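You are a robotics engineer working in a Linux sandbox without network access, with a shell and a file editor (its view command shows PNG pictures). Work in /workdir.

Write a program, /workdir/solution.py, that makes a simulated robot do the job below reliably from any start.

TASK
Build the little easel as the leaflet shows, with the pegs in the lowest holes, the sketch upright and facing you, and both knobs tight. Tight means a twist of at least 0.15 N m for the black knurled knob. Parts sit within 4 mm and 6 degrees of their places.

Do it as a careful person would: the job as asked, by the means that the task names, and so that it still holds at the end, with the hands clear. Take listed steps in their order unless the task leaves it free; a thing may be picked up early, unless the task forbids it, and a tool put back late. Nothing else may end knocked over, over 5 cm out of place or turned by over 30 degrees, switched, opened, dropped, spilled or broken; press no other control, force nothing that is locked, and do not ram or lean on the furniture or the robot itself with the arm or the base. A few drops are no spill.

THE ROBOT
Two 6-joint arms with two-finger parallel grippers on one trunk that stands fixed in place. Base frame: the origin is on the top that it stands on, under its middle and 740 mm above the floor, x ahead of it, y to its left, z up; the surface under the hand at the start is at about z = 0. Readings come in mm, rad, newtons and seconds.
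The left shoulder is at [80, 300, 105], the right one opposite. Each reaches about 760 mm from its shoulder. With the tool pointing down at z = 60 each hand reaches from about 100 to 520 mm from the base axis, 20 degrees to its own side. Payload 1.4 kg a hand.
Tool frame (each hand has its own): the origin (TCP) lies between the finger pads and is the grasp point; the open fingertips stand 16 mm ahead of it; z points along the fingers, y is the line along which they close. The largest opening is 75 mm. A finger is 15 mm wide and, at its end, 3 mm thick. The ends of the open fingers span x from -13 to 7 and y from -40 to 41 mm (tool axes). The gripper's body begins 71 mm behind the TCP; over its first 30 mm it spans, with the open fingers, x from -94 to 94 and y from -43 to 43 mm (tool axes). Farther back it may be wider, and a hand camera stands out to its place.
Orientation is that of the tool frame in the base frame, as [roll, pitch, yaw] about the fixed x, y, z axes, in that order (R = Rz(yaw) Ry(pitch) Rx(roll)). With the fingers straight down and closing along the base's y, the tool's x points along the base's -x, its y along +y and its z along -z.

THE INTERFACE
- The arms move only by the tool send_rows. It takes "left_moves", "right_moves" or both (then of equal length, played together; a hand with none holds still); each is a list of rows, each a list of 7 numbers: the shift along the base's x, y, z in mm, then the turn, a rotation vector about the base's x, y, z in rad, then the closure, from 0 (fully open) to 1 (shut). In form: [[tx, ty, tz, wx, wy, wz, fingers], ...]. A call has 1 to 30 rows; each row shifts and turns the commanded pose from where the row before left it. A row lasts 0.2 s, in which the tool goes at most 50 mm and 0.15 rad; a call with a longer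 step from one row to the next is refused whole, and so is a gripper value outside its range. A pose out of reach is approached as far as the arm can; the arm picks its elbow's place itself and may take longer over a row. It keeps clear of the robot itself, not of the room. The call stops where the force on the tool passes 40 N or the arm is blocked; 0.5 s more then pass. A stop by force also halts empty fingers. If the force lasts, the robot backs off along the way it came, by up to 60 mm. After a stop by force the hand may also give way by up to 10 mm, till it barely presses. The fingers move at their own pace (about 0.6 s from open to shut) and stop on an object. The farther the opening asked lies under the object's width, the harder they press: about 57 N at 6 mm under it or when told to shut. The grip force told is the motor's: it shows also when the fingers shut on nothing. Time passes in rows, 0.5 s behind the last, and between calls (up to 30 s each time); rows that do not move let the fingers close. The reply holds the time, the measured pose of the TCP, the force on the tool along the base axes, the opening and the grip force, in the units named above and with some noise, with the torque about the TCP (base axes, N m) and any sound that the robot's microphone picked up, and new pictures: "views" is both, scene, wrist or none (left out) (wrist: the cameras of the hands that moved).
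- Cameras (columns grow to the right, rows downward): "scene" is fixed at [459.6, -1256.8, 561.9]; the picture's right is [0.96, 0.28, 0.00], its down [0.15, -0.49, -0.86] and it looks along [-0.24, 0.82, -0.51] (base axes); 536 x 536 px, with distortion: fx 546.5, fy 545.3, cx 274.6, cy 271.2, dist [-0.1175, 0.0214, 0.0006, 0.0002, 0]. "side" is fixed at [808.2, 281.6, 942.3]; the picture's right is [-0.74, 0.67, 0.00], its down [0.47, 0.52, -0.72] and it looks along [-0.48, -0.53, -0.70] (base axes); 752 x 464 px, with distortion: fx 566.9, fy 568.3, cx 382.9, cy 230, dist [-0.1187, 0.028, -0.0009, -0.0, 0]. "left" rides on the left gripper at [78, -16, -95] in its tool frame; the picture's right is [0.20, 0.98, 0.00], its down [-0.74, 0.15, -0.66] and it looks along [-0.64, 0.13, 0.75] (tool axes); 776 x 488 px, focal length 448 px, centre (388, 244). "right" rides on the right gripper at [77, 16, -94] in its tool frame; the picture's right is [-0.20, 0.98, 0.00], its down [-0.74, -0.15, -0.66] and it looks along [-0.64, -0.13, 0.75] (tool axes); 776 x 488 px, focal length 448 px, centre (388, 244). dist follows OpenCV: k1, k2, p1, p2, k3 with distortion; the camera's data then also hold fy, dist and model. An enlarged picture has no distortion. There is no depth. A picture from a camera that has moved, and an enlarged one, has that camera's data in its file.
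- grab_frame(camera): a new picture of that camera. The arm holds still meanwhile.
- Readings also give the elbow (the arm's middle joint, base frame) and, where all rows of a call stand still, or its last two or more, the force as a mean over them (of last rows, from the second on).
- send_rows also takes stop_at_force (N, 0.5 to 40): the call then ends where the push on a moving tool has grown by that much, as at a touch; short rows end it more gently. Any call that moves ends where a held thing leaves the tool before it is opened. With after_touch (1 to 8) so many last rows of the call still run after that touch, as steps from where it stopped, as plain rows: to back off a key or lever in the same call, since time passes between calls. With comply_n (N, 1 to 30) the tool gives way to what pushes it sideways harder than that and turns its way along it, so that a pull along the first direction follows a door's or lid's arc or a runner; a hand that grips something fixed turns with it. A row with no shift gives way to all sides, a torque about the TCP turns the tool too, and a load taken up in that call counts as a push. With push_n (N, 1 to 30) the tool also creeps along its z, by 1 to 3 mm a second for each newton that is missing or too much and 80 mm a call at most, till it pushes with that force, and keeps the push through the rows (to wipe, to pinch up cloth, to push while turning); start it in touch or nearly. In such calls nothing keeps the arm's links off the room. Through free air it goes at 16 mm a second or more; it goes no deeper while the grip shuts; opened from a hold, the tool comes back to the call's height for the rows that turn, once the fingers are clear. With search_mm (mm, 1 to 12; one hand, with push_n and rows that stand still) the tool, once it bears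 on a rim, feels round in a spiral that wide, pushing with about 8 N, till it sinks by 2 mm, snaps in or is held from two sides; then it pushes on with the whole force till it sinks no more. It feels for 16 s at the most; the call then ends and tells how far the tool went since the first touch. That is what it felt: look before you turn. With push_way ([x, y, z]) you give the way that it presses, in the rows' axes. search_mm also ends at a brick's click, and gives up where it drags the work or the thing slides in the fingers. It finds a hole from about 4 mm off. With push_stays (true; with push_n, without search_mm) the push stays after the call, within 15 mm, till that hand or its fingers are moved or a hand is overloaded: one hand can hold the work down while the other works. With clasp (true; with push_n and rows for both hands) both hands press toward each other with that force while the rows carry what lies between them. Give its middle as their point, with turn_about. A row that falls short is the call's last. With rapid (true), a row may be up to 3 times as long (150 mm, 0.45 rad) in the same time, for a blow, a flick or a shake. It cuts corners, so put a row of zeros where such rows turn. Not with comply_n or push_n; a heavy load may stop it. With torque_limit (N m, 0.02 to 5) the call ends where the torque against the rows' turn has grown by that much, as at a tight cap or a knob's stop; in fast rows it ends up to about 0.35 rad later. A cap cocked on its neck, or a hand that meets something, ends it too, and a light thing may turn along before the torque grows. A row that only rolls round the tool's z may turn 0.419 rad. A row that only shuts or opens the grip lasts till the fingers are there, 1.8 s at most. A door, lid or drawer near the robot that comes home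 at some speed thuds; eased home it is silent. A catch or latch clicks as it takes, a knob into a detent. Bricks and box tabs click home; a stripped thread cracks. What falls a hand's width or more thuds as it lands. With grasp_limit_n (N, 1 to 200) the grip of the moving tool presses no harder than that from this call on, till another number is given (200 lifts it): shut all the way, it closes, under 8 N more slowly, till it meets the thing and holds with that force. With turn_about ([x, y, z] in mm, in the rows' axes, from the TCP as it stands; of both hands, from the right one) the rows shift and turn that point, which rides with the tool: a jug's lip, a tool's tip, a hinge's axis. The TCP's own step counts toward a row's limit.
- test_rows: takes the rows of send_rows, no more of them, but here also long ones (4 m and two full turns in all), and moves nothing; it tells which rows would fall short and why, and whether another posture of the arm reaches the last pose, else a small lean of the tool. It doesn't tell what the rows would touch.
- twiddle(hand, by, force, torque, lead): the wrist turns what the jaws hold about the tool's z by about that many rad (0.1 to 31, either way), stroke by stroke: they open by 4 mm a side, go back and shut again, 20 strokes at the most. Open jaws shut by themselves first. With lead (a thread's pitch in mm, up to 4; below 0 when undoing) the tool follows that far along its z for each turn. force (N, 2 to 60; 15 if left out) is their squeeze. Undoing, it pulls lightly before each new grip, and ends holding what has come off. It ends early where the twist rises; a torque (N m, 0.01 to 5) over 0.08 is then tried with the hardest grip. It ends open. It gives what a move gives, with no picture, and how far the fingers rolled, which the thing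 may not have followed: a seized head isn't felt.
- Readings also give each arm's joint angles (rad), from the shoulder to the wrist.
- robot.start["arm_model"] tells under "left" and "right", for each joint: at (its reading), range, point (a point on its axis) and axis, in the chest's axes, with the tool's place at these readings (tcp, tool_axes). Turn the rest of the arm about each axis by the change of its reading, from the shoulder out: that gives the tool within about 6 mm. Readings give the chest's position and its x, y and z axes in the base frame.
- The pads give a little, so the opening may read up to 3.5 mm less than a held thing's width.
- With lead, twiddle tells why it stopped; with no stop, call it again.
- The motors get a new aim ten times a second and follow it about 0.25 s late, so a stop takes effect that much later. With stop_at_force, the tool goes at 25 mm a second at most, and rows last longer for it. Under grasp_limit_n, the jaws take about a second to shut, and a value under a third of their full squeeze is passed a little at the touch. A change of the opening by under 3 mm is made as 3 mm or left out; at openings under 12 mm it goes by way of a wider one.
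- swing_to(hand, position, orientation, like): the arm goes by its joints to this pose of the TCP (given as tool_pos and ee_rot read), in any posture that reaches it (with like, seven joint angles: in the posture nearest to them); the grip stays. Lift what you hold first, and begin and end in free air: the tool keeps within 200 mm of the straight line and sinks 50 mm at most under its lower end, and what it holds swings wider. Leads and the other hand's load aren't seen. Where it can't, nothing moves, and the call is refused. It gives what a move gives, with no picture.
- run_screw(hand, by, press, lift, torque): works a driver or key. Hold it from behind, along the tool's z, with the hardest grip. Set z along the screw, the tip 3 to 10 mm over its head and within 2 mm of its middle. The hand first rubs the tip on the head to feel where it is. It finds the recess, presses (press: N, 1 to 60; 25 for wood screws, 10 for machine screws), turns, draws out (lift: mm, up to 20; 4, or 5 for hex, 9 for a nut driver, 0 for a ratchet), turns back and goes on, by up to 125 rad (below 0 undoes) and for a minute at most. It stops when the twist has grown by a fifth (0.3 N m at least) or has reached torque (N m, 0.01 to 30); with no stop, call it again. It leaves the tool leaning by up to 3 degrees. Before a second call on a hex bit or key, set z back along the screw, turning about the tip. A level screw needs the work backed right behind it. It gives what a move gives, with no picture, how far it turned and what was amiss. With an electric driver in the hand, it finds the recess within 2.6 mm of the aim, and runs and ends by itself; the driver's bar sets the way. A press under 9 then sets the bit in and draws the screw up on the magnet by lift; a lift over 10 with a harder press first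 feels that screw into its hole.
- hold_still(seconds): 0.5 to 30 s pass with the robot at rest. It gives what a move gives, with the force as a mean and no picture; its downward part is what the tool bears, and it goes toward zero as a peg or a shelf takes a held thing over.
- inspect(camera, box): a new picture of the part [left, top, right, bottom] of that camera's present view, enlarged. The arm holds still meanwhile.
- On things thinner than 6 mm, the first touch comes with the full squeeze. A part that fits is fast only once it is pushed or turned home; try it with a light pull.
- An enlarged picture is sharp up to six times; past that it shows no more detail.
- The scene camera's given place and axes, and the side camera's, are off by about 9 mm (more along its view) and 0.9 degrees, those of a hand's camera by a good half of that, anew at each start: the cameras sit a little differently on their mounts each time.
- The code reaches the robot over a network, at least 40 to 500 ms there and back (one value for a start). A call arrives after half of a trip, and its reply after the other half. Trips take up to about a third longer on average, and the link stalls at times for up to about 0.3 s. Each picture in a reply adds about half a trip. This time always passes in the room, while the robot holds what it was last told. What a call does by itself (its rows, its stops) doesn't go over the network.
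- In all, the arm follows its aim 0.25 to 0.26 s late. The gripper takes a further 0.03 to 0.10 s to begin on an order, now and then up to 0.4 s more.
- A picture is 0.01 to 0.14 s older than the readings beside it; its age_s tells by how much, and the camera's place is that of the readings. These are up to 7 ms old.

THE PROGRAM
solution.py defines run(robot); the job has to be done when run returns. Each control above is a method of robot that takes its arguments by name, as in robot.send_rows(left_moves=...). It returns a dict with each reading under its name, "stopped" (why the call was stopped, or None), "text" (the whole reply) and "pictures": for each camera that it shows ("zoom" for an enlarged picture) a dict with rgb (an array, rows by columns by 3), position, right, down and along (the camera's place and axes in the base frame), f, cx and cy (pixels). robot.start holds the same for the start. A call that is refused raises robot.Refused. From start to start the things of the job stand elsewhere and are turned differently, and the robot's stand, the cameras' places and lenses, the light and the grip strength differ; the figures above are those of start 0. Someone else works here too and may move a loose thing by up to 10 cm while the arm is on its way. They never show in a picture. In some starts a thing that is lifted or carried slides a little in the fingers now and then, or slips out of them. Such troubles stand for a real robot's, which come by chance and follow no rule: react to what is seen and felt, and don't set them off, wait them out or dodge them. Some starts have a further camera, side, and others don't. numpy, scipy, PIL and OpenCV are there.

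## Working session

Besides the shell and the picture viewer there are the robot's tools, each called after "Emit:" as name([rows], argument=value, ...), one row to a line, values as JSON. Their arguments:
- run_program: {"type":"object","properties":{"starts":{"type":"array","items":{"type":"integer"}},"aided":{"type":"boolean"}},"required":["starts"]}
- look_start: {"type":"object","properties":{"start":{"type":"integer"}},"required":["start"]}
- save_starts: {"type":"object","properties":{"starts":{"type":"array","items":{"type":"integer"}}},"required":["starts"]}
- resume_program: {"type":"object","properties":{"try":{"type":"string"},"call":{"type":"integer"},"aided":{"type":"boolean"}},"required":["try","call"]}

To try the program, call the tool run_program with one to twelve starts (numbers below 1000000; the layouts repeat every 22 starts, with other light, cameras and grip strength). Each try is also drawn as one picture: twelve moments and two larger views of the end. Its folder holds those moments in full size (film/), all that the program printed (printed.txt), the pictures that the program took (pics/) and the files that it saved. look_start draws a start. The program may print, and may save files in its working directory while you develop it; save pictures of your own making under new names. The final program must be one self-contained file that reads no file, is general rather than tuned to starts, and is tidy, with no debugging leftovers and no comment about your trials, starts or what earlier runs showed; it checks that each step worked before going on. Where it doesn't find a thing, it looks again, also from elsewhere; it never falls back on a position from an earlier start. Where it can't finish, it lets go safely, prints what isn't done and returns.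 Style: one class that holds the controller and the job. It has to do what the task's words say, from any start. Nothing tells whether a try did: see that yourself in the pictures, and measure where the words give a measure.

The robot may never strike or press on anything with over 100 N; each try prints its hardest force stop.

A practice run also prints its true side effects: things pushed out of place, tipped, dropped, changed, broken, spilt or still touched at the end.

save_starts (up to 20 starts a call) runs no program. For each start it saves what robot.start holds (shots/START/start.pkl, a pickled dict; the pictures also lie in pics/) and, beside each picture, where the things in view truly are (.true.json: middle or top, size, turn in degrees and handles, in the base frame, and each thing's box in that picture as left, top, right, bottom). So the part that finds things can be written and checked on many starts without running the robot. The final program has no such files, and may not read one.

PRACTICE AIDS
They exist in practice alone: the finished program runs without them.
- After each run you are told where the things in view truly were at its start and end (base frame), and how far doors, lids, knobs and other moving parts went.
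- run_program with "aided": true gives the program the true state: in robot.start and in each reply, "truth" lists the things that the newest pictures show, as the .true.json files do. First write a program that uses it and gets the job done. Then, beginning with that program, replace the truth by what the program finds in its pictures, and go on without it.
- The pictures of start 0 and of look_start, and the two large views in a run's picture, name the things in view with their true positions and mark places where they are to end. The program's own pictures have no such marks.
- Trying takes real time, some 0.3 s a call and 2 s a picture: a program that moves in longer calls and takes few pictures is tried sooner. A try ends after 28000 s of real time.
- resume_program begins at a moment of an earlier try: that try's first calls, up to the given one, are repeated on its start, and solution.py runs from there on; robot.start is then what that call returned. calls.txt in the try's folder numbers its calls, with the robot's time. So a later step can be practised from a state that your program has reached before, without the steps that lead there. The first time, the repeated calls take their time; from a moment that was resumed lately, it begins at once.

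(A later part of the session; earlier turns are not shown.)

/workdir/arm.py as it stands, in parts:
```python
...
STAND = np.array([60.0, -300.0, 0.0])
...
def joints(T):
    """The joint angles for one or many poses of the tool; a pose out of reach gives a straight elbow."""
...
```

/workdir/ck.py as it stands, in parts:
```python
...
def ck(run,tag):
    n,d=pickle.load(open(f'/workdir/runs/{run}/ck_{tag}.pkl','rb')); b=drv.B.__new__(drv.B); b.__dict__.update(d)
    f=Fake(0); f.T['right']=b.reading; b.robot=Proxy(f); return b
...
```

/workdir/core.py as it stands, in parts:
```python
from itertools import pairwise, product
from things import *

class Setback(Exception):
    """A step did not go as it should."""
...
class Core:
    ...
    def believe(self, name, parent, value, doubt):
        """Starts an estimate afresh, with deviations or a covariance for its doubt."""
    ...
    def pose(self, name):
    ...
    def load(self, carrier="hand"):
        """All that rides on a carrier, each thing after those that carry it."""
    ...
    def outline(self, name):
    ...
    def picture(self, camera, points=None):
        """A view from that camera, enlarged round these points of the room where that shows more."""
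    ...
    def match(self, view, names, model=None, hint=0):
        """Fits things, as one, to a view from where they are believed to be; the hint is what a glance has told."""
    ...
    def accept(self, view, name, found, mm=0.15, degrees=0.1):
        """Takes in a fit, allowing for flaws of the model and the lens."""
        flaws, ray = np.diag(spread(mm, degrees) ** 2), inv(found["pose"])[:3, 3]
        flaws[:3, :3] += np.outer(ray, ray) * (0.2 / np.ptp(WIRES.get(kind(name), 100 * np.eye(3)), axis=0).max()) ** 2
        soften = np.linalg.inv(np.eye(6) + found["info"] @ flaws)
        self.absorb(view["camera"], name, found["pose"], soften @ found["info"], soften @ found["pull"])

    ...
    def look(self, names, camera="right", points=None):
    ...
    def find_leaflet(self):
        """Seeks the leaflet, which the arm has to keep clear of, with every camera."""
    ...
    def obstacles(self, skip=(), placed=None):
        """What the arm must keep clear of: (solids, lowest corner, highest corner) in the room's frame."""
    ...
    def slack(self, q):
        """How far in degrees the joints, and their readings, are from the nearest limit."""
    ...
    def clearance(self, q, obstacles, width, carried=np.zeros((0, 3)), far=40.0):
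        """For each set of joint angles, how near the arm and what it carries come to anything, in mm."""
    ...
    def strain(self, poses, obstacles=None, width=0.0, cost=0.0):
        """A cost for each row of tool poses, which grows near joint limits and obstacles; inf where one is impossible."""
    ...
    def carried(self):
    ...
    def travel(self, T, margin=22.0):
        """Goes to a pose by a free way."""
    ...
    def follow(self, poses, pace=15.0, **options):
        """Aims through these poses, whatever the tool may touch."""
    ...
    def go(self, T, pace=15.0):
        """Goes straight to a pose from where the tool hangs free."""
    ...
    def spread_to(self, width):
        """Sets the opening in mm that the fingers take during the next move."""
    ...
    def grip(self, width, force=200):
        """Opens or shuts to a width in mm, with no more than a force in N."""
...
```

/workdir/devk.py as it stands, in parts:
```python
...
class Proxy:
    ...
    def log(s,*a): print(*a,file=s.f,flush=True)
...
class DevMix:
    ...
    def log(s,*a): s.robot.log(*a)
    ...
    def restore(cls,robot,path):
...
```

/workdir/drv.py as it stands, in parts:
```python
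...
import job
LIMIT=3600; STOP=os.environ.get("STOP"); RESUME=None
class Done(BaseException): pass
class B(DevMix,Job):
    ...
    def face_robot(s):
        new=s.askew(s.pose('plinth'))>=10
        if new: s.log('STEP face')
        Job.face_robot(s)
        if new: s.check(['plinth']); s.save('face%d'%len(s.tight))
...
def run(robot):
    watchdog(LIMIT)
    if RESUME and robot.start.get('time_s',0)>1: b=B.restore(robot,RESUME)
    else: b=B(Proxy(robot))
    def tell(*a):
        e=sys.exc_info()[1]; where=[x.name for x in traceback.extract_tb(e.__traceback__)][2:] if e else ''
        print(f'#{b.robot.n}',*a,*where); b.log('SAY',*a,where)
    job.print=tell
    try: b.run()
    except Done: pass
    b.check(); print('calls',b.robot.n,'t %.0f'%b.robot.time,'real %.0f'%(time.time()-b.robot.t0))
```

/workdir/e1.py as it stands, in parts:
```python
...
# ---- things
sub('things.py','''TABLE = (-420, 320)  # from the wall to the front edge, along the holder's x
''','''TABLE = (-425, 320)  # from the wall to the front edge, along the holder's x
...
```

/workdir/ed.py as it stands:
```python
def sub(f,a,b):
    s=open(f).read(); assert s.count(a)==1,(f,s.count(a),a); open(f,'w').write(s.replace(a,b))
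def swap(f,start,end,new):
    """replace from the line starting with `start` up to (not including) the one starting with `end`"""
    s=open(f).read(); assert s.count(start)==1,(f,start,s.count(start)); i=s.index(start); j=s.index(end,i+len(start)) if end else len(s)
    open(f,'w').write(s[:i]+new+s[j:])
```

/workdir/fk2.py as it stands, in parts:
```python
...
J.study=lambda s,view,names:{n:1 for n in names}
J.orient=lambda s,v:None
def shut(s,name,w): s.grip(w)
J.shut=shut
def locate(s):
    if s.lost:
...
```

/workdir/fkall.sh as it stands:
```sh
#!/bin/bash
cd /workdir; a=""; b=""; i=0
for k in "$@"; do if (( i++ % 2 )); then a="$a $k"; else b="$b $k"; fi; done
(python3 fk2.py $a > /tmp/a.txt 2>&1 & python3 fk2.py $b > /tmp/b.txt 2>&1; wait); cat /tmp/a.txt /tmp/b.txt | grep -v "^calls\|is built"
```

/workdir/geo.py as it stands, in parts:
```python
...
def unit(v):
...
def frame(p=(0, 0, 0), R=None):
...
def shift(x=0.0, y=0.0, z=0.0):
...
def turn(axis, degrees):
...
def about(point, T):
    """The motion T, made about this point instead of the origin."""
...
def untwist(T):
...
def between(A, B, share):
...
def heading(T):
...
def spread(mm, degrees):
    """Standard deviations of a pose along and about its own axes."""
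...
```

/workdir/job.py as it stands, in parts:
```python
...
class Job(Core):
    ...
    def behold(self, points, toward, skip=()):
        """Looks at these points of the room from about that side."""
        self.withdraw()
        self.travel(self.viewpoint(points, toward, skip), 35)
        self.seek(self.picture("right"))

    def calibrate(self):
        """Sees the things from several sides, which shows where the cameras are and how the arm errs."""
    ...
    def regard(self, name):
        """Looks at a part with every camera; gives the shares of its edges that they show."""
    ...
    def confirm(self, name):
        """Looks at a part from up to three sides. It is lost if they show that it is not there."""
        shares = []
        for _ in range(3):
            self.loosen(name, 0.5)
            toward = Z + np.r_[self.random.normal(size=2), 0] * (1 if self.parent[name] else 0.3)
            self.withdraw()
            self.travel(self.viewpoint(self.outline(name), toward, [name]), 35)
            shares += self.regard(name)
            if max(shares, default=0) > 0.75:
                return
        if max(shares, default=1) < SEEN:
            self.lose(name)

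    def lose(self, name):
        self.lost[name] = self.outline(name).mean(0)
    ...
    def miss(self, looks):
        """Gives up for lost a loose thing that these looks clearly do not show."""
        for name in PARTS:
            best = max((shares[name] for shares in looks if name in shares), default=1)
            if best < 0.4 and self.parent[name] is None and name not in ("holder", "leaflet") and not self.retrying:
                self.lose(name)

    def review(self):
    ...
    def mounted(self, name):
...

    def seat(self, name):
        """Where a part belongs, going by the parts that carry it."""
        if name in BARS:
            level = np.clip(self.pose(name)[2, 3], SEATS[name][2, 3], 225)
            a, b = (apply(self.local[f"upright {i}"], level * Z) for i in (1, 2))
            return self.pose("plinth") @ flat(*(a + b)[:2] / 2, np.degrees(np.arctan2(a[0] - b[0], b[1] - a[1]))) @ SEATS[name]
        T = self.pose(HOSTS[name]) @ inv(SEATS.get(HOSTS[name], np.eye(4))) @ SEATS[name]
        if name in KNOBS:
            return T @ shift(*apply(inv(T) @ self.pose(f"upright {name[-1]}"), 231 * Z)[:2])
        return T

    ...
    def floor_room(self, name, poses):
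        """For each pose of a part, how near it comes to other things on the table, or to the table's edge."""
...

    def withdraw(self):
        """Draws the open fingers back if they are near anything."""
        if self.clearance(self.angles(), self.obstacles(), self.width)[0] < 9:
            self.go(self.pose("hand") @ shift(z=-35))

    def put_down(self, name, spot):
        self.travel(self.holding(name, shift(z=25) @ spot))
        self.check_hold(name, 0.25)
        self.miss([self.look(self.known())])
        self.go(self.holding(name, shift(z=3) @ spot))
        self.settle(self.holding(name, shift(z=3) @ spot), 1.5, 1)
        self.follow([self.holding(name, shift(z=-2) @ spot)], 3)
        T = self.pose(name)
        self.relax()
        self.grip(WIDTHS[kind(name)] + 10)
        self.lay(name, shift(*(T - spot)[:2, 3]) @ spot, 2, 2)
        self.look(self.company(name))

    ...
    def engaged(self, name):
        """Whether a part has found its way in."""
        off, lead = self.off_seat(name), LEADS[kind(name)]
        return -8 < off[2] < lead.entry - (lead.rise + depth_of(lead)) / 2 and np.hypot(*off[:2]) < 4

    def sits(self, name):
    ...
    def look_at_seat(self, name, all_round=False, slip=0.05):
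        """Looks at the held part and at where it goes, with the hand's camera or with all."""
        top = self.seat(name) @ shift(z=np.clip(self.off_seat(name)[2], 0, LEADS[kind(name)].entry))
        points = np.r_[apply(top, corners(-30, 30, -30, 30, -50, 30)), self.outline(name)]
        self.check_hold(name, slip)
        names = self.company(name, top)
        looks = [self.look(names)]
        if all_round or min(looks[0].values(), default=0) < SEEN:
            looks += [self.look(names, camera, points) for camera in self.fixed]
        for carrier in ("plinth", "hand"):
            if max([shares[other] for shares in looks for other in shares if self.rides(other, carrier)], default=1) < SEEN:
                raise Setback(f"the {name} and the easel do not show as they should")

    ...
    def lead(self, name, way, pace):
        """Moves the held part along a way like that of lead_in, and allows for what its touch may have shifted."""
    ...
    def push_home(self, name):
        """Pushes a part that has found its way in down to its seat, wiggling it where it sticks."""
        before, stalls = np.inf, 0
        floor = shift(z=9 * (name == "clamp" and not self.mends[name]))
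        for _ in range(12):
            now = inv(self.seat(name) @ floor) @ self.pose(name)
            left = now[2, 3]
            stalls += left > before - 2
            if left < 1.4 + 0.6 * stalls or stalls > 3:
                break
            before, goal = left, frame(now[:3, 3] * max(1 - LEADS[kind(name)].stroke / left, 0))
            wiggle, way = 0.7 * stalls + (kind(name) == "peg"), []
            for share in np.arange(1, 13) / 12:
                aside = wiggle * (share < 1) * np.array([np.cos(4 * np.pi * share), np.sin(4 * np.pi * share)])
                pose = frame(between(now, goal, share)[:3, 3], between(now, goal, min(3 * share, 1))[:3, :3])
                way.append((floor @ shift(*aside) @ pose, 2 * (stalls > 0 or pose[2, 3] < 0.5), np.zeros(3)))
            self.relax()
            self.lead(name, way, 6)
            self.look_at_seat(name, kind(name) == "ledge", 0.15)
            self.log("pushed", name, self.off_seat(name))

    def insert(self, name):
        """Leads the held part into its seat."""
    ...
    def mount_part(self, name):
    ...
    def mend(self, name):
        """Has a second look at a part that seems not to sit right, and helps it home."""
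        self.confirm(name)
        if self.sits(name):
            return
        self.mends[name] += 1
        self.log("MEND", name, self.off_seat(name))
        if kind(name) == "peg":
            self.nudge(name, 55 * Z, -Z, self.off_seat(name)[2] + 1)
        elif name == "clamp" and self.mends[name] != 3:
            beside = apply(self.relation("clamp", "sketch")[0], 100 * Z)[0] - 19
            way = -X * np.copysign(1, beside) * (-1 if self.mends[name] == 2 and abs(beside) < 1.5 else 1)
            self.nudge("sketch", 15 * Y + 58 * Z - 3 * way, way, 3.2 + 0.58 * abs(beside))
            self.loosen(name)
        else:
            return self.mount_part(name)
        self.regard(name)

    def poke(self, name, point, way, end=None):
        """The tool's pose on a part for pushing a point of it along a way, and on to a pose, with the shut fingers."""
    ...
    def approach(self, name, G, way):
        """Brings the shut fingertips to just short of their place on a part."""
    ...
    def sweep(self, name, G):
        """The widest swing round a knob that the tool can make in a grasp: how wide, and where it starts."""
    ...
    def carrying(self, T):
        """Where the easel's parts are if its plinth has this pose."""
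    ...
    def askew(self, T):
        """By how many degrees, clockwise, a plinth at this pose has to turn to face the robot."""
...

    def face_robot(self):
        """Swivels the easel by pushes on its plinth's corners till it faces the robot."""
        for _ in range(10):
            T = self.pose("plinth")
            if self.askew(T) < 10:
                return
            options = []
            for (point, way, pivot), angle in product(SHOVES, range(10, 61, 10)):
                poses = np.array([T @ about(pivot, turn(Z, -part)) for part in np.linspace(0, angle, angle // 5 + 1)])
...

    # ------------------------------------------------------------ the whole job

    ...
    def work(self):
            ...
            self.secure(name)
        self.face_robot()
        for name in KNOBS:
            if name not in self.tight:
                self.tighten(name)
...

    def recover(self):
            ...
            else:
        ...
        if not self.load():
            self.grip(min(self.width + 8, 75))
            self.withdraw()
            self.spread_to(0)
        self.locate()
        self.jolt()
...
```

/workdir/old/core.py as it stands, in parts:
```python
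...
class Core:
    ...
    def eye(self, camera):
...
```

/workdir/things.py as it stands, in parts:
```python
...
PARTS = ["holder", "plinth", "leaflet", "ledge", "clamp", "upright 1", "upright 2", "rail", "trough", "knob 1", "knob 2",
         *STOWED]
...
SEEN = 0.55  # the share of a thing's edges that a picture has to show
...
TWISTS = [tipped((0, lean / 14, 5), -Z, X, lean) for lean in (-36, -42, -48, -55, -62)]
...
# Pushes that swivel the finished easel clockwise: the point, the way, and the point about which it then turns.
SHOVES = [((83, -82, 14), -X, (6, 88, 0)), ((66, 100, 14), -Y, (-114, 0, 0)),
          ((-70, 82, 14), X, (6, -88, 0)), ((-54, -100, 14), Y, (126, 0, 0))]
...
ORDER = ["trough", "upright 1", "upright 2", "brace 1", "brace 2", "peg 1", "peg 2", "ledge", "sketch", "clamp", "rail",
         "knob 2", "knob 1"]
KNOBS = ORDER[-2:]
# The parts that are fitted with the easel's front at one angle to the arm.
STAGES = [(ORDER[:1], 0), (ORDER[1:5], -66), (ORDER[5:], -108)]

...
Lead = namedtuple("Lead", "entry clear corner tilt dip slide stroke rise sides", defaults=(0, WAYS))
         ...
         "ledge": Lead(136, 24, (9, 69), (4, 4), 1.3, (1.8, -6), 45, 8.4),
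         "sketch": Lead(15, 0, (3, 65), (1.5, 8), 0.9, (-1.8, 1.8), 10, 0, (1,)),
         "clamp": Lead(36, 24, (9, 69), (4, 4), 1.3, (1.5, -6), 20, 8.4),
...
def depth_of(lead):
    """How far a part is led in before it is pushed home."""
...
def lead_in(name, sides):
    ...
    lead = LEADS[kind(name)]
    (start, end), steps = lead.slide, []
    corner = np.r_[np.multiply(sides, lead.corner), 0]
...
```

```bash
cd /workdir && cat > /tmp/e.py <<'EOF'
import sys; sys.path.insert(0,'/workdir')
from ed import sub, swap
# sketch
sub('things.py','"sketch": Lead(15, 0, (3, 65), (1.5, 8), 0.9, (-1.8, 1.8), 10, 0, (1,)),','"sketch": Lead(15, 0, (3, 65), (3, 8), 1.2, ((-1.8, -4), (1.8, 3)), 16, 0, (1,)),')
sub('things.py','(start, end), steps = lead.slide, []','(start, end), steps = np.array(lead.slide, float), []')
sub('core.py','''        soften = np.linalg.inv(np.eye(6) + found["info"] @ flaws)
''','''        if name == "sketch" and abs(unit(ray)[0]) < 0.35:
            flaws += np.diag(spread([0, 8, 5], [4, 0, 0]) ** 2)  # seen edge on, it tells little of its place in its plane
        soften = np.linalg.inv(np.eye(6) + found["info"] @ flaws)
''')
sub('job.py','''        return -8 < off[2] < lead.entry - (lead.rise + depth_of(lead)) / 2 and np.hypot(*off[:2]) < 4
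''','''        higher_end = off[2] + max(abs(np.radians(off[3])) * lead.corner[1] - 2, 0)
        return -8 < higher_end < lead.entry - (lead.rise + depth_of(lead)) / 2 and np.hypot(*off[:2]) < 4
''')
sub('job.py','''        if all_round or min(looks[0].values(), default=0) < SEEN:''','''        if all_round or name == "sketch" or min(looks[0].values(), default=0) < SEEN:''')
sub('job.py','''            if left < 1.4 + 0.6 * stalls or stalls > 3:''','''            if left < 1.4 + 0.6 * stalls or stalls > 3 or not self.engaged(name):''')
# withdraw / approach / recover
swap('job.py','    def withdraw(self):','    def put_down','''    def withdraw(self):
        """Draws the open fingers back while they are near anything, or round it."""
        for _ in range(2):
            T = self.pose("hand")
            goals = [T @ shift(z=-35), T @ shift(z=-55), shift(z=25) @ T @ shift(z=-35), shift(z=45) @ T]
            q = joints(np.array([between(T, goal, share) for goal in goals for share in np.linspace(0, 1, 6)]))
            room = np.minimum(*(self.clearance(q, self.obstacles(), width, self.carried(), 15.0) for width in (0, self.width)))
            room = np.where(self.slack(q) > min(self.slack(q[0]), 0) - 1, room, -20).reshape(len(goals), -1)
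            merit = room[:, -1] - room[0, 0] + 3 * (room.min(1) - room[0, 0]) - [0, 1, 3, 5]
            if room[0, 0] > 9 or merit.max() < 1:
                return
            self.go(goals[merit.argmax()])

''')
sub('job.py','''        self.withdraw()
        self.spread_to(0)
        self.travel(self.pose(name) @ frame(-10 * way) @ G @ shift(z=-25))
''','''        self.withdraw()
        if self.width > 3 and self.grip(0, 15) > 3:
            raise Setback("something is between the fingers")
        self.travel(self.pose(name) @ frame(-10 * way) @ G @ shift(z=-25))
''')
sub('job.py','''            self.grip(min(self.width + 8, 75))
            self.withdraw()
            self.spread_to(0)
''','''            self.grip(min(self.width + 8, 75))
            self.withdraw()
''')
# miss
sub('job.py','''        """Gives up for lost a loose thing that these looks clearly do not show."""
        for name in PARTS:
            best = max((shares[name] for shares in looks if name in shares), default=1)
            if best < 0.4 and self.parent[name] is None and name not in ("holder", "leaflet") and not self.retrying:
                self.lose(name)
''','''        """Gives up for lost a loose thing that these looks clearly do not show, nor a closer one."""
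        for name in PARTS:
            best = max((shares[name] for shares in looks if name in shares), default=1)
            if best < 0.4 and self.parent[name] is None and name not in ("holder", "leaflet") and not self.retrying:
                if not any(self.look([name], camera, self.outline(name)).get(name, 0) > 0.7 for camera in self.fixed):
                    self.lose(name)
''')
sub('job.py','''        if max(shares, default=1) < SEEN:
            self.lose(name)

''','''        if max(shares, default=1) < SEEN and not self.pinned(name):
            self.lose(name)

''')
sub('job.py','''    def seat(self, name):''','''    def pinned(self, name):
        """Whether a part is on, and held there by one that came later."""
        return self.mounted(name) and any(self.mounted(other) for other in PINNED_BY.get(name, ()))

    def seat(self, name):''')
sub('things.py','''KNOBS = ORDER[-2:]
''','''KNOBS = ORDER[-2:]
PINNED_BY = {"upright 1": ["peg 1"], "upright 2": ["peg 2"], "ledge": ["sketch"], "sketch": ["clamp"], "clamp": ["rail"], "rail": KNOBS}
''')
sub('job.py','''        else:
            return self.mount_part(name)
        self.regard(name)
''','''        elif not self.pinned(name):
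            return self.mount_part(name)
        self.regard(name)
''')
sub('job.py','elif name == "clamp" and self.mends[name] != 3:','elif name == "clamp" and (self.mends[name] != 3 or self.pinned(name)):')
swap('things.py','SHOVES = ','SEATS = ','''SHOVES = [((83, -76, 14), -X, (6, 110, 0)), ((59, 100, 14), -Y, (-145, 0, 0)),
          ((-70, 76, 14), X, (6, -110, 0)), ((-46, -100, 14), Y, (157, 0, 0))]
''')
swap('job.py','    def face_robot(self):','    # ------------------------------------------------------------ the whole job','''    def swivelled(self, pivot, angle):
        """The poses through which the plinth goes as it turns clockwise about one of its points."""
        return np.array([self.pose("plinth") @ about(pivot, turn(Z, -part)) for part in range(0, angle + 1, 5)])

    def best_shove(self):
        """The push that best turns the easel toward the robot: the tool's pose on it, the way, the pivot and the angle."""
        options = []
        for (point, way, pivot), angle in product(SHOVES, (15, 30, 45, 60)):
            poses = self.swivelled(pivot, angle)
            room = self.floor_room("plinth", poses)
            cost = (abs(self.askew(poses[-1])) + 3 * np.clip(35 - room[2:], 0, None).max()
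                    + abs(np.linalg.norm(poses[-1, :3, 3] - STAND) - 340) / 4)
            if room.min() > min(room[0] - 4, 15):
                options.append((cost, np.array(point), way, pivot, angle))
        for _, point, way, pivot, angle in sorted(options, key=lambda option: option[0]):
            with suppress(Setback):
                return self.poke("plinth", point, way, self.swivelled(pivot, angle)[-1]), way, pivot, angle
        raise Setback("there is no room to turn the easel")

    def sight_easel(self):
        """Finds the easel, as one piece, after a push; tells whether a camera has shown it."""
        seen, names = False, self.load("plinth")
        for camera in ["right"] + self.fixed:
            view = self.picture(camera, None if camera == "right" else np.concatenate([self.outline(name) for name in names]))
            found = self.match(view, names)
            self.log("   easel", camera, round(found["share"], 2), found["pieces"], round(found["odds"], 1))
            if found["share"] > 0.75 and found["pieces"] > 30:
                self.accept(view, "plinth", found, 0.7, 0.3)
                seen = True
        return seen

    def face_robot(self):
        """Swivels the easel by pushes near its plinth's corners, with a look every 15 degrees, till it faces the robot."""
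        for _ in range(12):
            if self.askew(self.pose("plinth")) < 12:
                return
            G, way, pivot, angle = self.best_shove()
            self.log("shove", pivot, angle, self.askew(self.pose("plinth")))
            self.approach("plinth", G, way)
            for _ in range(angle // 15):
                poses = self.swivelled(pivot, 15)
                stopped = self.follow([pose @ frame(3 * way) @ G for pose in poses[1:]], 9)
                self.believe("plinth", None, between(poses[2], poses[3], 0.5), spread([5, 5, 0.3], [0.1, 0.1, 3]))
                seen = self.sight_easel()
                T, ahead = self.pose("plinth"), self.swivelled(pivot, 15)[-1:]
                self.log("shoved", np.round(untwist(inv(poses[0]) @ T) * [1, 1, 1, 57, 57, 57], 1), (inv(T) @ self.pose("hand") - G)[:3, 3])
                if (stopped or not seen or self.askew(T) < 12 or gap(self.pose("hand"), T @ G)[0] > 20
                        or self.floor_room("plinth", ahead)[0] < 12
                        or np.isinf(self.strain((ahead @ G)[None], self.obstacles(["plinth"], self.carrying(ahead[0])))[0])):
                    break
            self.go(frame(T[:3, :3] @ (-10 * way)) @ self.pose("hand") @ shift(z=-30))
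            if not seen:
                self.confirm("plinth")
        raise Setback("the easel does not come round to face the robot")

''')
sub('core.py','from itertools import pairwise, product\n','from contextlib import suppress\nfrom itertools import pairwise, product\n')
sub('drv.py',"new=s.askew(s.pose('plinth'))>=10","new=s.askew(s.pose('plinth'))>=12")
sub('fk2.py',"J.orient=lambda s,v:None\n","J.orient=lambda s,v:None\nJ.find_leaflet=lambda s:None\nJ.sight_easel=lambda s:True\n")
EOF
python3 /tmp/e.py && export OMP_NUM_THREADS=1 && cat > t_sw2.py <<'EOF'
from ck import *
for run in ('025_start25','025_start27'):
    b=ck(run,'knob1'); P=b.pose('plinth'); print(run,P[:2,3],heading(P),b.askew(P))
    for dh in (0,-30,-60,-90,-115):
        b.local['plinth']=P@turn(Z,dh)
        out=[]
        for n in KNOBS:
            r=[]
            for G in TWISTS:
                try: r.append(int(b.sweep(n,G)[0]))
                except Setback: r.append(0)
            out.append(r)
        print(dh,out)
EOF
timeout 300 python3 -u t_sw2.py
```

```text
025_start25 [ 369.17 -270.53] -101.78441329521013 114.4494174432777
0 [[80, 96, 48, 52, 48], [68, 84, 92, 92, 92]]
-30 [[80, 96, 72, 76, 76], [76, 88, 96, 100, 100]]
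-60 [[84, 96, 100, 104, 100], [80, 96, 100, 104, 108]]
-90 [[80, 92, 100, 104, 108], [84, 96, 104, 108, 112]]
-115 [[76, 88, 96, 100, 100], [80, 96, 88, 88, 92]]
025_start27 [ 392.75 -213.36] -89.7120436990851 118.80088916974432
0 [[80, 96, 44, 48, 48], [84, 92, 100, 104, 108]]
-30 [[76, 100, 72, 76, 76], [84, 96, 104, 108, 112]]
-60 [[84, 100, 100, 104, 100], [88, 96, 104, 112, 112]]
-90 [[84, 100, 108, 116, 116], [84, 100, 108, 116, 112]]
-115 [[88, 96, 104, 112, 112], [80, 96, 92, 92, 92]]
```

```bash
cd /workdir && cat > /tmp/e.py <<'EOF'
import sys; sys.path.insert(0,'/workdir')
from ed import sub, swap
sub('job.py','''        self.face_robot()
        for name in KNOBS:
''','''        for name in KNOBS:
''')
sub('drv.py',"if RESUME and robot.start.get('time_s',0)>1: b=B.restore(robot,RESUME)","""if RESUME and robot.start.get('time_s',0)>1:
        b=B.restore(robot,RESUME)
        if '025_' in RESUME: b.find_leaflet(); b.log('LEAF',b.pose('leaflet')[:3,3])""")
EOF
python3 /tmp/e.py; sed 's#RESUME=None#RESUME="/workdir/runs/025_start25/ck_knob1.pkl"#' drv.py > solution.py; export OMP_NUM_THREADS=1; (./fkall.sh 0 1 2 3 5 6 > /tmp/fk_out.txt 2>&1 &); sleep 100; cat /tmp/a.txt /tmp/b.txt; tail -3 /tmp/fk/0/log.txt | cut -c1-200; grep -n "^67[34]" runs/025_start25/calls.txt; ls runs | tail -5
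```

```text
#711 the easel is built
calls 711 t 0 real 56
start 1 rows 4167 pics 293 cpu 56
#718 the easel is built
calls 718 t 0 real 61
start 0 rows 4150 pics 291 cpu 61
#717 grab_frame {'camera': 'right'}
#718 t0 r 12r [  4.1 178.8 191.4] [ 49.3 -12.   21.9] c1.00  -> [ 272.4 -121.4  407.2] F [-0.5 -0.6 -0.2] T [ 0.   -0.03  0.01] w 0.0 g 0.1 
SAY the easel is built 
673:673 1185.4 s inspect
674:674 1186.0 s inspect
025_start25
025_start27
025_start30
026_start0
026_start1
```

Emit:
resume_program(try="025_start25", call=674, aided=true)

```text
start 25: the program ran to its end; ended at 1918 s after 299 calls; force stops 0; side effects: none; picture: runs/027_start25/film.png
truly, at the start (base frame, mm): easel plinth middle [271.0, -272.0, 14.0], turned 86.0 degrees; easel upright middle [173.0, -431.0, 9.0], turned 84.0 degrees; easel brace middle [240.0, -95.0, 31.0], turned 90.0 degrees; ledge peg middle [245.0, -8.0, 31.0], turned 90.0 degrees; easel upright middle [349.0, -513.0, 9.0], turned 88.0 degrees; easel brace middle [240.0, -50.0, 31.0], turned 90.0 degrees; ledge peg middle [245.0, 36.0, 31.0], turned 90.0 degrees; dust trough middle [397.0, -308.0, 8.0], turned 84.0 degrees; easel ledge middle [104.0, -640.0, 12.0], turned 76.0 degrees; cornfield sketch middle [180.0, -30.0, 56.0], turned 90.0 degrees; dark clamp bar middle [257.0, -654.0, 10.0], turned 121.0 degrees; easel top rail middle [380.0, -665.0, 7.0], turned 97.0 degrees; black knurled knob middle [405.0, -119.0, 8.0], turned 118.0 degrees; black knurled knob middle [447.0, -43.0, 8.0], turned 101.0 degrees
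truly, at the end (base frame, mm): easel plinth middle [373.0, -418.0, 14.0], turned -128.0 degrees; easel upright middle [340.0, -469.0, 121.0], turned 52.0 degrees; easel brace middle [442.0, -396.0, 39.0], turned -128.0 degrees; ledge peg middle [409.0, -370.0, 70.0], turned -123.0 degrees; easel upright middle [414.0, -374.0, 121.0], turned 52.0 degrees; easel brace middle [369.0, -491.0, 39.0], turned -128.0 degrees; ledge peg middle [335.0, -464.0, 70.0], turned -117.0 degrees; dust trough middle [335.0, -387.0, 31.0], turned -128.0 degrees; easel ledge middle [370.0, -416.0, 90.0], turned -128.0 degrees; cornfield sketch middle [361.0, -409.0, 137.0], turned -128.0 degrees; dark clamp bar middle [370.0, -416.0, 188.0], turned -128.0 degrees; easel top rail middle [376.0, -421.0, 222.0], turned 53.0 degrees; black knurled knob middle [339.0, -468.0, 237.0], turned 11.0 degrees; black knurled knob middle [413.0, -373.0, 237.0], turned -24.0 degrees
#973 the easel is built
calls 973 t 1918 real 1733
```

View /workdir/runs/027_start25/film.png

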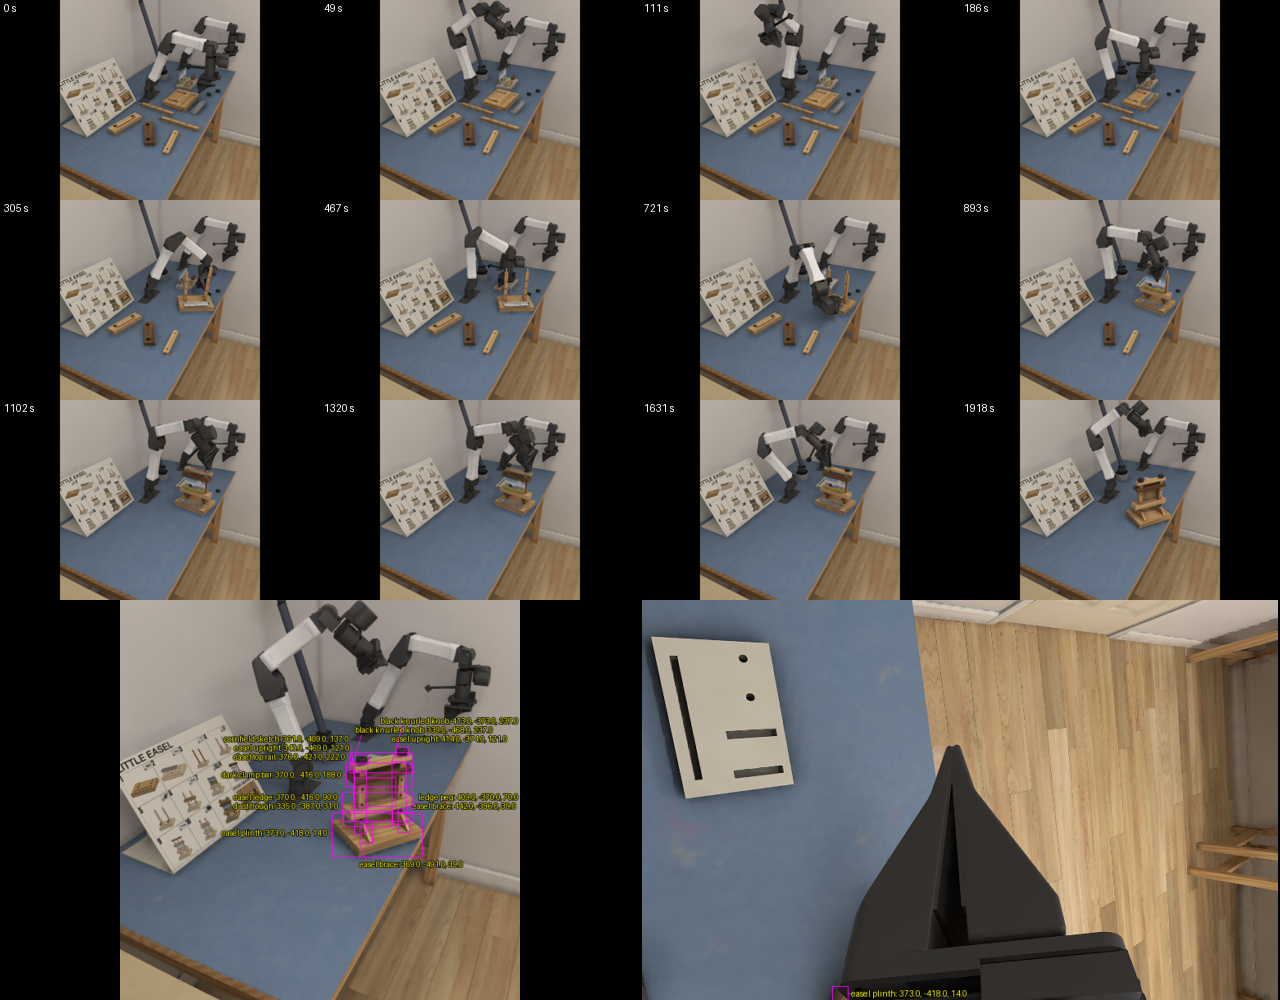

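```bash
cd /workdir; cat /tmp/fk_out.txt; grep -v "see \|TEXT\|grab_frame\|inspect" runs/027_start25/log.txt | grep -n "stroke\|STEP\|SAY\|shove\|easel\|==\|LEAF\|leaflet" | cut -c1-170 | head -150
```

```text
start 1 rows 4167 pics 293 cpu 56
start 3 rows 4128 pics 291 cpu 56
start 6 rows 4174 pics 290 cpu 62
start 0 rows 4150 pics 291 cpu 61
start 2 rows 4212 pics 291 cpu 53
start 5 rows 4143 pics 290 cpu 60
1:   leaflet scene [-101.3 -597.2] 1.11 1.0
2:LEAF [-101.38 -595.46   -0.27]
3:STEP tighten knob 2
9:stroke knob 2 244.0 148.0 None 5.57
12:stroke knob 2 244.0 148.0 None 5.3
15:stroke knob 2 244.0 148.0 None 5.04
18:stroke knob 2 244.0 148.0 None 4.77
23:stroke knob 2 244.0 148.0 None 4.61
26:stroke knob 2 244.0 148.0 None 4.34
29:stroke knob 2 244.0 148.0 None 4.08
32:stroke knob 2 244.0 148.0 None 3.81
38:stroke knob 2 244.0 148.0 None 3.64
41:stroke knob 2 244.0 148.0 None 3.38
44:stroke knob 2 244.0 148.0 None 3.11
47:stroke knob 2 244.0 148.0 None 2.84
53:stroke knob 2 244.0 148.0 None 2.62
56:stroke knob 2 244.0 148.0 None 2.35
59:stroke knob 2 244.0 148.0 None 2.09
62:stroke knob 2 244.0 148.0 None 1.82
68:stroke knob 2 244.0 148.0 None 1.52
71:stroke knob 2 244.0 148.0 None 1.25
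74:stroke knob 2 244.0 212.0 None 1.16
76:stroke knob 2 212.0 180.0 None 1.06
78:stroke knob 2 180.0 148.0 None 0.85
81:stroke knob 2 244.0 212.0 None 0.82
83:stroke knob 2 212.0 180.0 None 0.71
85:stroke knob 2 180.0 148.0 None 0.53
90:stroke knob 2 244.0 212.0 None 0.52
92:stroke knob 2 212.0 180.0 None 0.41
94:stroke knob 2 180.0 148.0 None 0.23
97:stroke knob 2 244.0 212.0 None 0.22
99:stroke knob 2 212.0 180.0 None 0.13
101:stroke knob 2 180.0 148.0 None 0.13
104:stroke knob 2 244.0 212.0 stopped in row 5 (right hand): the torque grew by the amount asked; the commanded pose is now the measured one 0.16
110:stroke knob 2 232.0 205.33333333333334 stopped in row 4 (right hand): the torque grew by the amount asked; the commanded pose is now the measured one 0.15
112:== knob 2 TRUE[  0.9  60.  237. ] err[-6.7 -0.7  0.1] yaw139 tilt0
113:== CK tight2 call 775 t 1456 real 624 grab 49 send 535
114:STEP tighten knob 1
121:stroke knob 1 248.0 152.0 None 5.69
124:stroke knob 1 248.0 152.0 None 5.42
127:stroke knob 1 248.0 152.0 None 5.15
130:stroke knob 1 248.0 152.0 None 4.89
135:stroke knob 1 248.0 152.0 None 4.61
138:stroke knob 1 248.0 152.0 None 4.34
141:stroke knob 1 248.0 152.0 None 4.08
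144:stroke knob 1 248.0 152.0 None 3.81
148:stroke knob 1 248.0 152.0 None 3.47
151:stroke knob 1 248.0 152.0 None 3.21
154:stroke knob 1 248.0 152.0 None 2.94
157:stroke knob 1 248.0 152.0 None 2.67
161:stroke knob 1 248.0 152.0 None 2.37
164:stroke knob 1 248.0 152.0 None 2.1
167:stroke knob 1 248.0 152.0 None 1.83
170:stroke knob 1 248.0 152.0 None 1.57
175:stroke knob 1 248.0 152.0 None 1.3
178:stroke knob 1 248.0 152.0 None 1.04
181:stroke knob 1 248.0 216.0 None 0.95
183:stroke knob 1 216.0 184.0 None 1.07
185:stroke knob 1 184.0 152.0 None 1.06
188:stroke knob 1 248.0 216.0 None 0.97
190:stroke knob 1 216.0 184.0 None 0.9
192:stroke knob 1 184.0 152.0 None 0.78
198:stroke knob 1 248.0 216.0 None 0.6
200:stroke knob 1 216.0 184.0 None 0.49
202:stroke knob 1 184.0 152.0 None 0.47
205:stroke knob 1 248.0 216.0 None 0.34
207:stroke knob 1 216.0 184.0 None 0.24
209:stroke knob 1 184.0 152.0 None 0.3
212:stroke knob 1 248.0 216.0 None 0.15
214:stroke knob 1 216.0 184.0 stopped in row 10 (right hand): the torque grew by the amount asked; the commanded pose is now the measured one 0.1
221:stroke knob 1 260.0 230.66666666666666 stopped in row 4 (right hand): the torque grew by the amount asked; the commanded pose is now the measured one 0.2
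223:== knob 1 TRUE[  1.3 -59.8 237. ] err[-1.2 -4.4  0.6] yaw105 tilt0
224:== CK tight1 call 874 t 1725 real 1372 grab 92 send 1210
225:STEP face
226:shove (6, 110, 0) 30 102.20734278968439
231:   easel right 0.86 293 0.9
232:   easel scene 0.9 498 3.1
233:   easel side 0.88 369 2.6
234:shoved [-25.8   2.9  -0.2  -0.    0.1 -12.9] [-0.92 -5.08 -5.72]
236:   easel right 0.86 287 0.9
237:   easel scene 0.93 503 2.9
238:   easel side 0.91 406 2.7
239:shoved [-26.1   3.6  -0.2  -0.    0.  -13.2] [-0.67 -7.24 -5.07]
241:shove (157, 0, 0) 60 70.46400733989617
246:   easel right 0.82 153 1.4
247:   easel scene 0.92 501 3.9
248:   easel side 0.93 471 3.9
249:shoved [  2.6  30.   -0.    0.    0.1 -12.4] [-15.46   0.73  -6.23]
251:   easel right 0.88 151 1.0
252:   easel scene 0.94 421 2.8
253:   easel side 0.92 462 3.8
254:shoved [  3.5  30.8  -0.    0.    0.1 -11.1] [-15.8    1.33  -7.05]
256:   easel right 0.79 150 1.5
257:   easel scene 0.94 499 2.7
258:   easel side 0.92 448 3.4
259:shoved [  2.9  28.3   0.1   0.    0.1 -10.9] [-16.49   1.18  -6.43]
261:   easel right 0.78 148 1.4
262:   easel scene 0.92 527 2.4
263:   easel side 0.92 456 3.2
264:shoved [  3.1  29.3   0.1   0.    0.1 -11.2] [-16.06   1.41  -7.32]
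266:shove (157, 0, 0) 45 32.97272303743128
271:   easel right 0.96 164 2.1
272:   easel scene 0.92 550 2.9
273:   easel side 0.94 377 3.6
274:shoved [  1.4  25.1   0.2   0.    0.  -10.9] [-15.81   1.02  -4.05]
276:   easel right 0.94 154 1.6
277:   easel scene 0.94 593 2.4
278:   easel side 0.93 352 2.9
279:shoved [  4.   28.1   0.2   0.    0.  -10.5] [-16.91   0.7   -6.01]
281:   easel right 0.88 153 1.8
282:   easel scene 0.94 624 2.7
283:   easel side 0.94 441 3.6
284:shoved [  3.9  28.3   0.2   0.1   0.  -10.1] [-17.08   0.43  -6.5 ]
286:== plinth err[ 4.6 -1.5 -1.1]
287:== CK face2 call 925 t 1803 real 1561 grab 110 send 1313 insp 47
318:SAY the easel is built 
319:== plinth err[ 4.1 -2.  -0.3]; ledge TRUE[10.1  0.3 90. ] err[-0.2 -0.6  0.7] yaw0 tilt2; clamp TRUE[ 10.1   0.3 188. ] err[-0.9 -0.9  1.1] yaw0 tilt3; upright 1 TRUE
```

```bash
cd /workdir && grep -v "see \|TEXT" runs/027_start25/log.txt | sed -n '3,24p;96,112p;226,250p' | cut -c1-200; grep -l "slipped out" runs/*/log.txt; cat show.py | head -40
```

```text
#677 grab_frame {'camera': 'right'}
   leaflet scene [-101.3 -597.2] 1.11 1.0
LEAF [-101.38 -595.46   -0.27]
STEP tighten knob 2
#678 t1198 r 16r [163.6 -84.6  38.1] [ 5.5 -9.6 77.5] c0.41  -> [ 442.3 -328.7  316.6] F [-4.3  3.5 -6.1] T [-0.06  0.08 -0.08] w 44.3 g 0.0 
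#679 grab_frame {'camera': 'right'}
#680 t1202 r 6r [-31.7  28.7 -48.5] [ 3.2 11.8  1.6] c0.41  -> [ 412.9 -298.7  266.6] F [ 5.9 -3.5  4.9] T [0.03 0.04 0.04] w 44.3 g 0.0 
#681 grab_frame {'camera': 'right'}
#682 t1204 r 4r [  7.8  12.3 -14. ] [-0.3 -0.1 -0.3] c0.41  -> [ 419.1 -285.3  253.2] F [ 4.9 -3.   5.1] T [0.1  0.04 0.05] w 44.3 g 0.0 
#683 t1205 r 2r [ 0.7 -1.6 -0.4] [-0.6 -0.2 -0.4] c0.41  -> [ 419.9 -286.7  253.6] F [ 5.1 -3.4  3.9] T [0.04 0.02 0.06] w 44.3 g 0.1 
#684 t1209 r 15r [-2.2  9.4 -1. ] [ -3.5   0.1 -96. ] c1.00 {'torque_limit': 0.22} -> [ 421.1 -277.5  252.7] F [-4.4 -3.8 -0.4] T [ 0.02 -0.09  0.1 ] w 28.1 g 55.9 
stroke knob 2 244.0 148.0 None 5.57
#685 t1213 r 15r [  2.9 -11.    0.1] [ 3.   0.1 95.9] c0.44  -> [ 423.3 -291.9  252.6] F [-4.9  2.7 -6. ] T [-0.04 -0.05 -0.09] w 42.2 g 0.0 
#686 t1217 r 15r [-2.8 10.2 -0.4] [ -2.9  -0.1 -96. ] c1.00 {'torque_limit': 0.22} -> [ 417.9 -279.   252. ] F [-5.2 -2.7  0.4] T [0.09 0.15 0.06] w 28.8 g 55.6 
stroke knob 2 244.0 148.0 None 5.3
#687 t1221 r 15r [  2.8 -10.5   0.3] [ 2.9  0.1 96. ] c0.44  -> [ 424.3 -291.2  253.5] F [-4.8  2.3 -4.8] T [-0.09 -0.02 -0.08] w 41.8 g 0.0 
#688 t1225 r 15r [-2.8 10.4 -0.3] [ -2.9  -0.1 -96. ] c1.00 {'torque_limit': 0.22} -> [ 418.6 -279.7  252.6] F [-4.8 -2.9 -0.6] T [0.14 0.19 0.1 ] w 28.8 g 56.6 
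stroke knob 2 244.0 148.0 None 5.04
#689 t1229 r 15r [  2.8 -10.4   0.2] [ 2.8  0.1 96. ] c0.44  -> [ 423.2 -291.7  252.1] F [-4.3  2.5 -5.4] T [-0.07 -0.03 -0.09] w 41.8 g 0.0 
#690 t1233 r 15r [-2.8 10.4 -0.4] [ -2.8  -0.1 -96. ] c1.00 {'torque_limit': 0.22} -> [ 417.7 -278.8  251.5] F [-4.7 -2.3 -0.6] T [0.09 0.12 0.08] w 29.0 g 56.3 
stroke knob 2 244.0 148.0 None 4.77
#691 t1237 r 15r [  2.8 -10.4   0.2] [ 2.8  0.1 96. ] c0.44  -> [ 424.1 -291.5  253.2] F [-5.3  2.5 -6.3] T [-0.06 -0.02 -0.08] w 42.0 g 0.1 
stroke knob 2 212.0 180.0 None 0.71
#745 grab_frame {'camera': 'right'}
#746 t1393 r 11r [-1.5  4.5  1. ] [ -1.3   0.3 -32.3] c1.00 {'torque_limit': 0.22} -> [ 418.4 -278.4  247.7] F [-5.2 -4.  -0.9] T [ 0.   -0.03  0.1 ] w 27.9 g 55.9 
stroke knob 2 180.0 148.0 None 0.53
#747 grab_frame {'camera': 'right'}
#748 t1399 r 15r [ 4.3 -9.   0.2] [ 2.9 -0.  96.3] c0.44  -> [ 423. -288.  247.] F [-4.8  2.2 -4.6] T [-0.08 -0.06 -0.06] w 42.0 g 0.0 
#749 t1400 r 2r [-2.8  0.9  0.3] [0.2 0.3 0.9] c0.44  -> [ 419.7 -287.1  246.8] F [-5.2  3.3 -5.1] T [-0.1   0.   -0.07] w 42.0 g 0.1 
#750 grab_frame {'camera': 'right'}
#751 t1402 r 2r [ 1.4 -2.4  0.2] [ 0.4  0.2 -0.5] c0.44  -> [ 421.3 -289.8  247.4] F [-4.8  2.8 -4.9] T [-0.08 -0.04 -0.05] w 42.0 g 0.1 
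#752 t1405 r 11r [-3.1  2.3 -1.3] [ -1.   -0.2 -32.1] c1.00 {'torque_limit': 0.22} -> [ 417.2 -286.1  246.6] F [ 4.  -2.3  5.3] T [-0.04  0.07  0.11] w 28.3 g 55.6 
stroke knob 2 244.0 212.0 None 0.52
#753 grab_frame {'camera': 'right'}
#754 t1409 r 11r [-2.3  5.5 -0.2] [ -1.1   0.1 -32. ] c1.00 {'torque_limit': 0.22} -> [ 415.8 -281.2  246.5] F [-3.7 -2.8  0.2] T [-0.04 -0.08  0.09] w 28.3 g 56.3 
stroke knob 2 212.0 180.0 None 0.41
#755 grab_frame {'camera': 'right'}
#756 t1414 r 11r [-0.2  5.9  1. ] [ -1.4   0.3 -32. ] c1.00 {'torque_limit': 0.22} -> [ 416.8 -275.   247.5] F [-4.1 -4.2 -2.7] T [-0.07 -0.2   0.1 ] w 28.3 g 56.2 
stroke knob 2 180.0 148.0 None 0.23
#839 grab_frame {'camera': 'right'}
#840 t1652 r 11r [0.7 3.3 1.6] [ -1.2  -0.  -32.4] c1.00 {'torque_limit': 0.22} -> [ 298.6 -249.2  247.1] F [ 2.  -5.2 -0.6] T [-0.16  0.11  0.07] w 28.1 g 55.9 
stroke knob 1 184.0 152.0 None 0.78
#841 grab_frame {'camera': 'right'}
#842 t1657 r 15r [ 3.9 -9.2  0. ] [ 1.3  0.8 96.6] c0.44  -> [ 302.8 -259.5  245.6] F [-2.7  4.1 -3.9] T [-0.06 -0.01 -0.08] w 42.0 g 0.0 
#843 t1658 r 2r [-1.  -0.1  0.3] [0.3 0.4 0.6] c0.44  -> [ 301.5 -260.2  246.3] F [-1.4  3.4 -3.7] T [-0.07  0.02 -0.07] w 42.0 g 0.0 
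#844 grab_frame {'camera': 'right'}
#845 t1660 r 2r [ 2.7 -1.5 -0.1] [ 0.6  0.7 -0.5] c0.44  -> [ 303.5 -261.4  246.4] F [-2.4  2.1 -3.3] T [-0.11  0.   -0.02] w 42.0 g 0.1 
#846 t1662 r 2r [ 0.7 -0.8 -0.2] [ 0.1  0.1 -0.3] c0.44  -> [ 305.4 -262.8  246.8] F [-0.5  2.4  0.1] T [-0.07  0.   -0.06] w 42.0 g 0.0 
#847 t1665 r 11r [-4.2  3.6 -2.1] [ -1.    0.  -32.1] c1.00 {'torque_limit': 0.22} -> [ 299.3 -257.5  244.2] F [ 1.3 -2.9  4.1] T [-0.11  0.27  0.13] w 28.6 g 56.5 
stroke knob 1 248.0 216.0 None 0.6
#848 grab_frame {'camera': 'right'}
#849 t1669 r 11r [-2.4  5.9 -1.1] [ -1.1   0.1 -31.9] c1.00 {'torque_limit': 0.22} -> [ 297.5 -251.6  244.1] F [-0.7 -3.9  0.8] T [-0.03  0.12  0.13] w 28.6 g 55.9 
stroke knob 1 216.0 184.0 None 0.49
#850 grab_frame {'camera': 'right'}
#851 t1673 r 11r [0.7 4.8 2.2] [ -1.6  -0.5 -32.6] c1.00 {'torque_limit': 0.22} -> [ 298.4 -246.4  246.3] F [ 1.2 -5.8 -1.5] T [-0.08  0.05  0.06] w 28.6 g 56.3 
stroke knob 1 184.0 152.0 None 0.47
#852 grab_frame {'camera': 'right'}
#853 t1679 r 15r [  3.5 -10.   -0.2] [ 2.1  1.1 96.7] c0.44  -> [ 304.3 -258.3  246.4] F [-2.3  1.9 -4.1] T [-0.1  -0.04 -0.05] w 41.6 g 0.1 
#854 t1682 r 11r [-3.1  2.9 -1.5] [ -0.8  -0.1 -31.9] c1.00 {'torque_limit': 0.22} -> [ 298.4 -254.7  244.4] F [ 4.5 -2.9  2.4] T [-0.04  0.33  0.1 ] w 28.8 g 55.9 
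stroke knob 1 248.0 216.0 None 0.34
#855 grab_frame {'camera': 'right'}
#856 t1686 r 11r [-4.7  3.5 -0.7] [  0.   -0.7 -32.1] c1.00 {'torque_limit': 0.22} -> [ 294.9 -251.2  244.5] F [ 3.6 -3.9  0.6] T [-0.08  0.24  0.08] w 28.8 g 55.8 
stroke knob 1 216.0 184.0 None 0.24
#857 grab_frame {'camera': 'right'}
import pickle,sys,cv2,numpy as np
def load(run): return pickle.load(open(f'/workdir/runs/{run}/rec.pkl','rb'))
def grid(ims,cols,out='/workdir/m.png',scale=1,labels=None):
    h=max(i.shape[0] for i in ims); w=max(i.shape[1] for i in ims)
    M=np.zeros(((len(ims)+cols-1)//cols*h,cols*w,3),np.uint8)
    for k,i in enumerate(ims):
        M[k//cols*h:k//cols*h+i.shape[0],k%cols*w:k%cols*w+i.shape[1]]=i
        cv2.putText(M,str(labels[k] if labels else k),(k%cols*w+5,k//cols*h+22),0,0.7,(255,0,0),2)
    if scale!=1: M=cv2.resize(M,None,fx=scale,fy=scale,interpolation=cv2.INTER_AREA if scale<1 else cv2.INTER_CUBIC)
    cv2.imwrite(out,M[:,:,::-1])
from geo import *
def draw(view,items,im=None,col=(255,0,0),k=1):
    if im is None: im=cv2.resize(view['rgb'],None,fx=k,fy=k,interpolation=cv2.INTER_CUBIC)
    for it in items:
        model,T=it[:2]; others=it[2] if len(it)>2 else ()
        m,h,_=visible_pieces(view,model,T,others)
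        for a,b in zip(pixels(view,apply(T,m-h*.5)),pixels(view,apply(T,m+h*.5))):
            cv2.line(im,tuple((((a+.5)*k-.5)*16).round().astype(int)),tuple((((b+.5)*k-.5)*16).round().astype(int)),col,1,cv2.LINE_AA,4)
    return im
def rectify(view,T,x0,x1,y0,y1,z,k=5):
    xs=np.arange(x0,x1,1/k);ys=np.arange(y0,y1,1/k)
    G=np.stack(np.broadcast_arrays(xs[:,None],ys[None,:],z),-1)
    uv=pixels(view,apply(T,G)).astype(np.float32)
    return cv2.remap(view['rgb'],uv,None,cv2.INTER_CUBIC)
```

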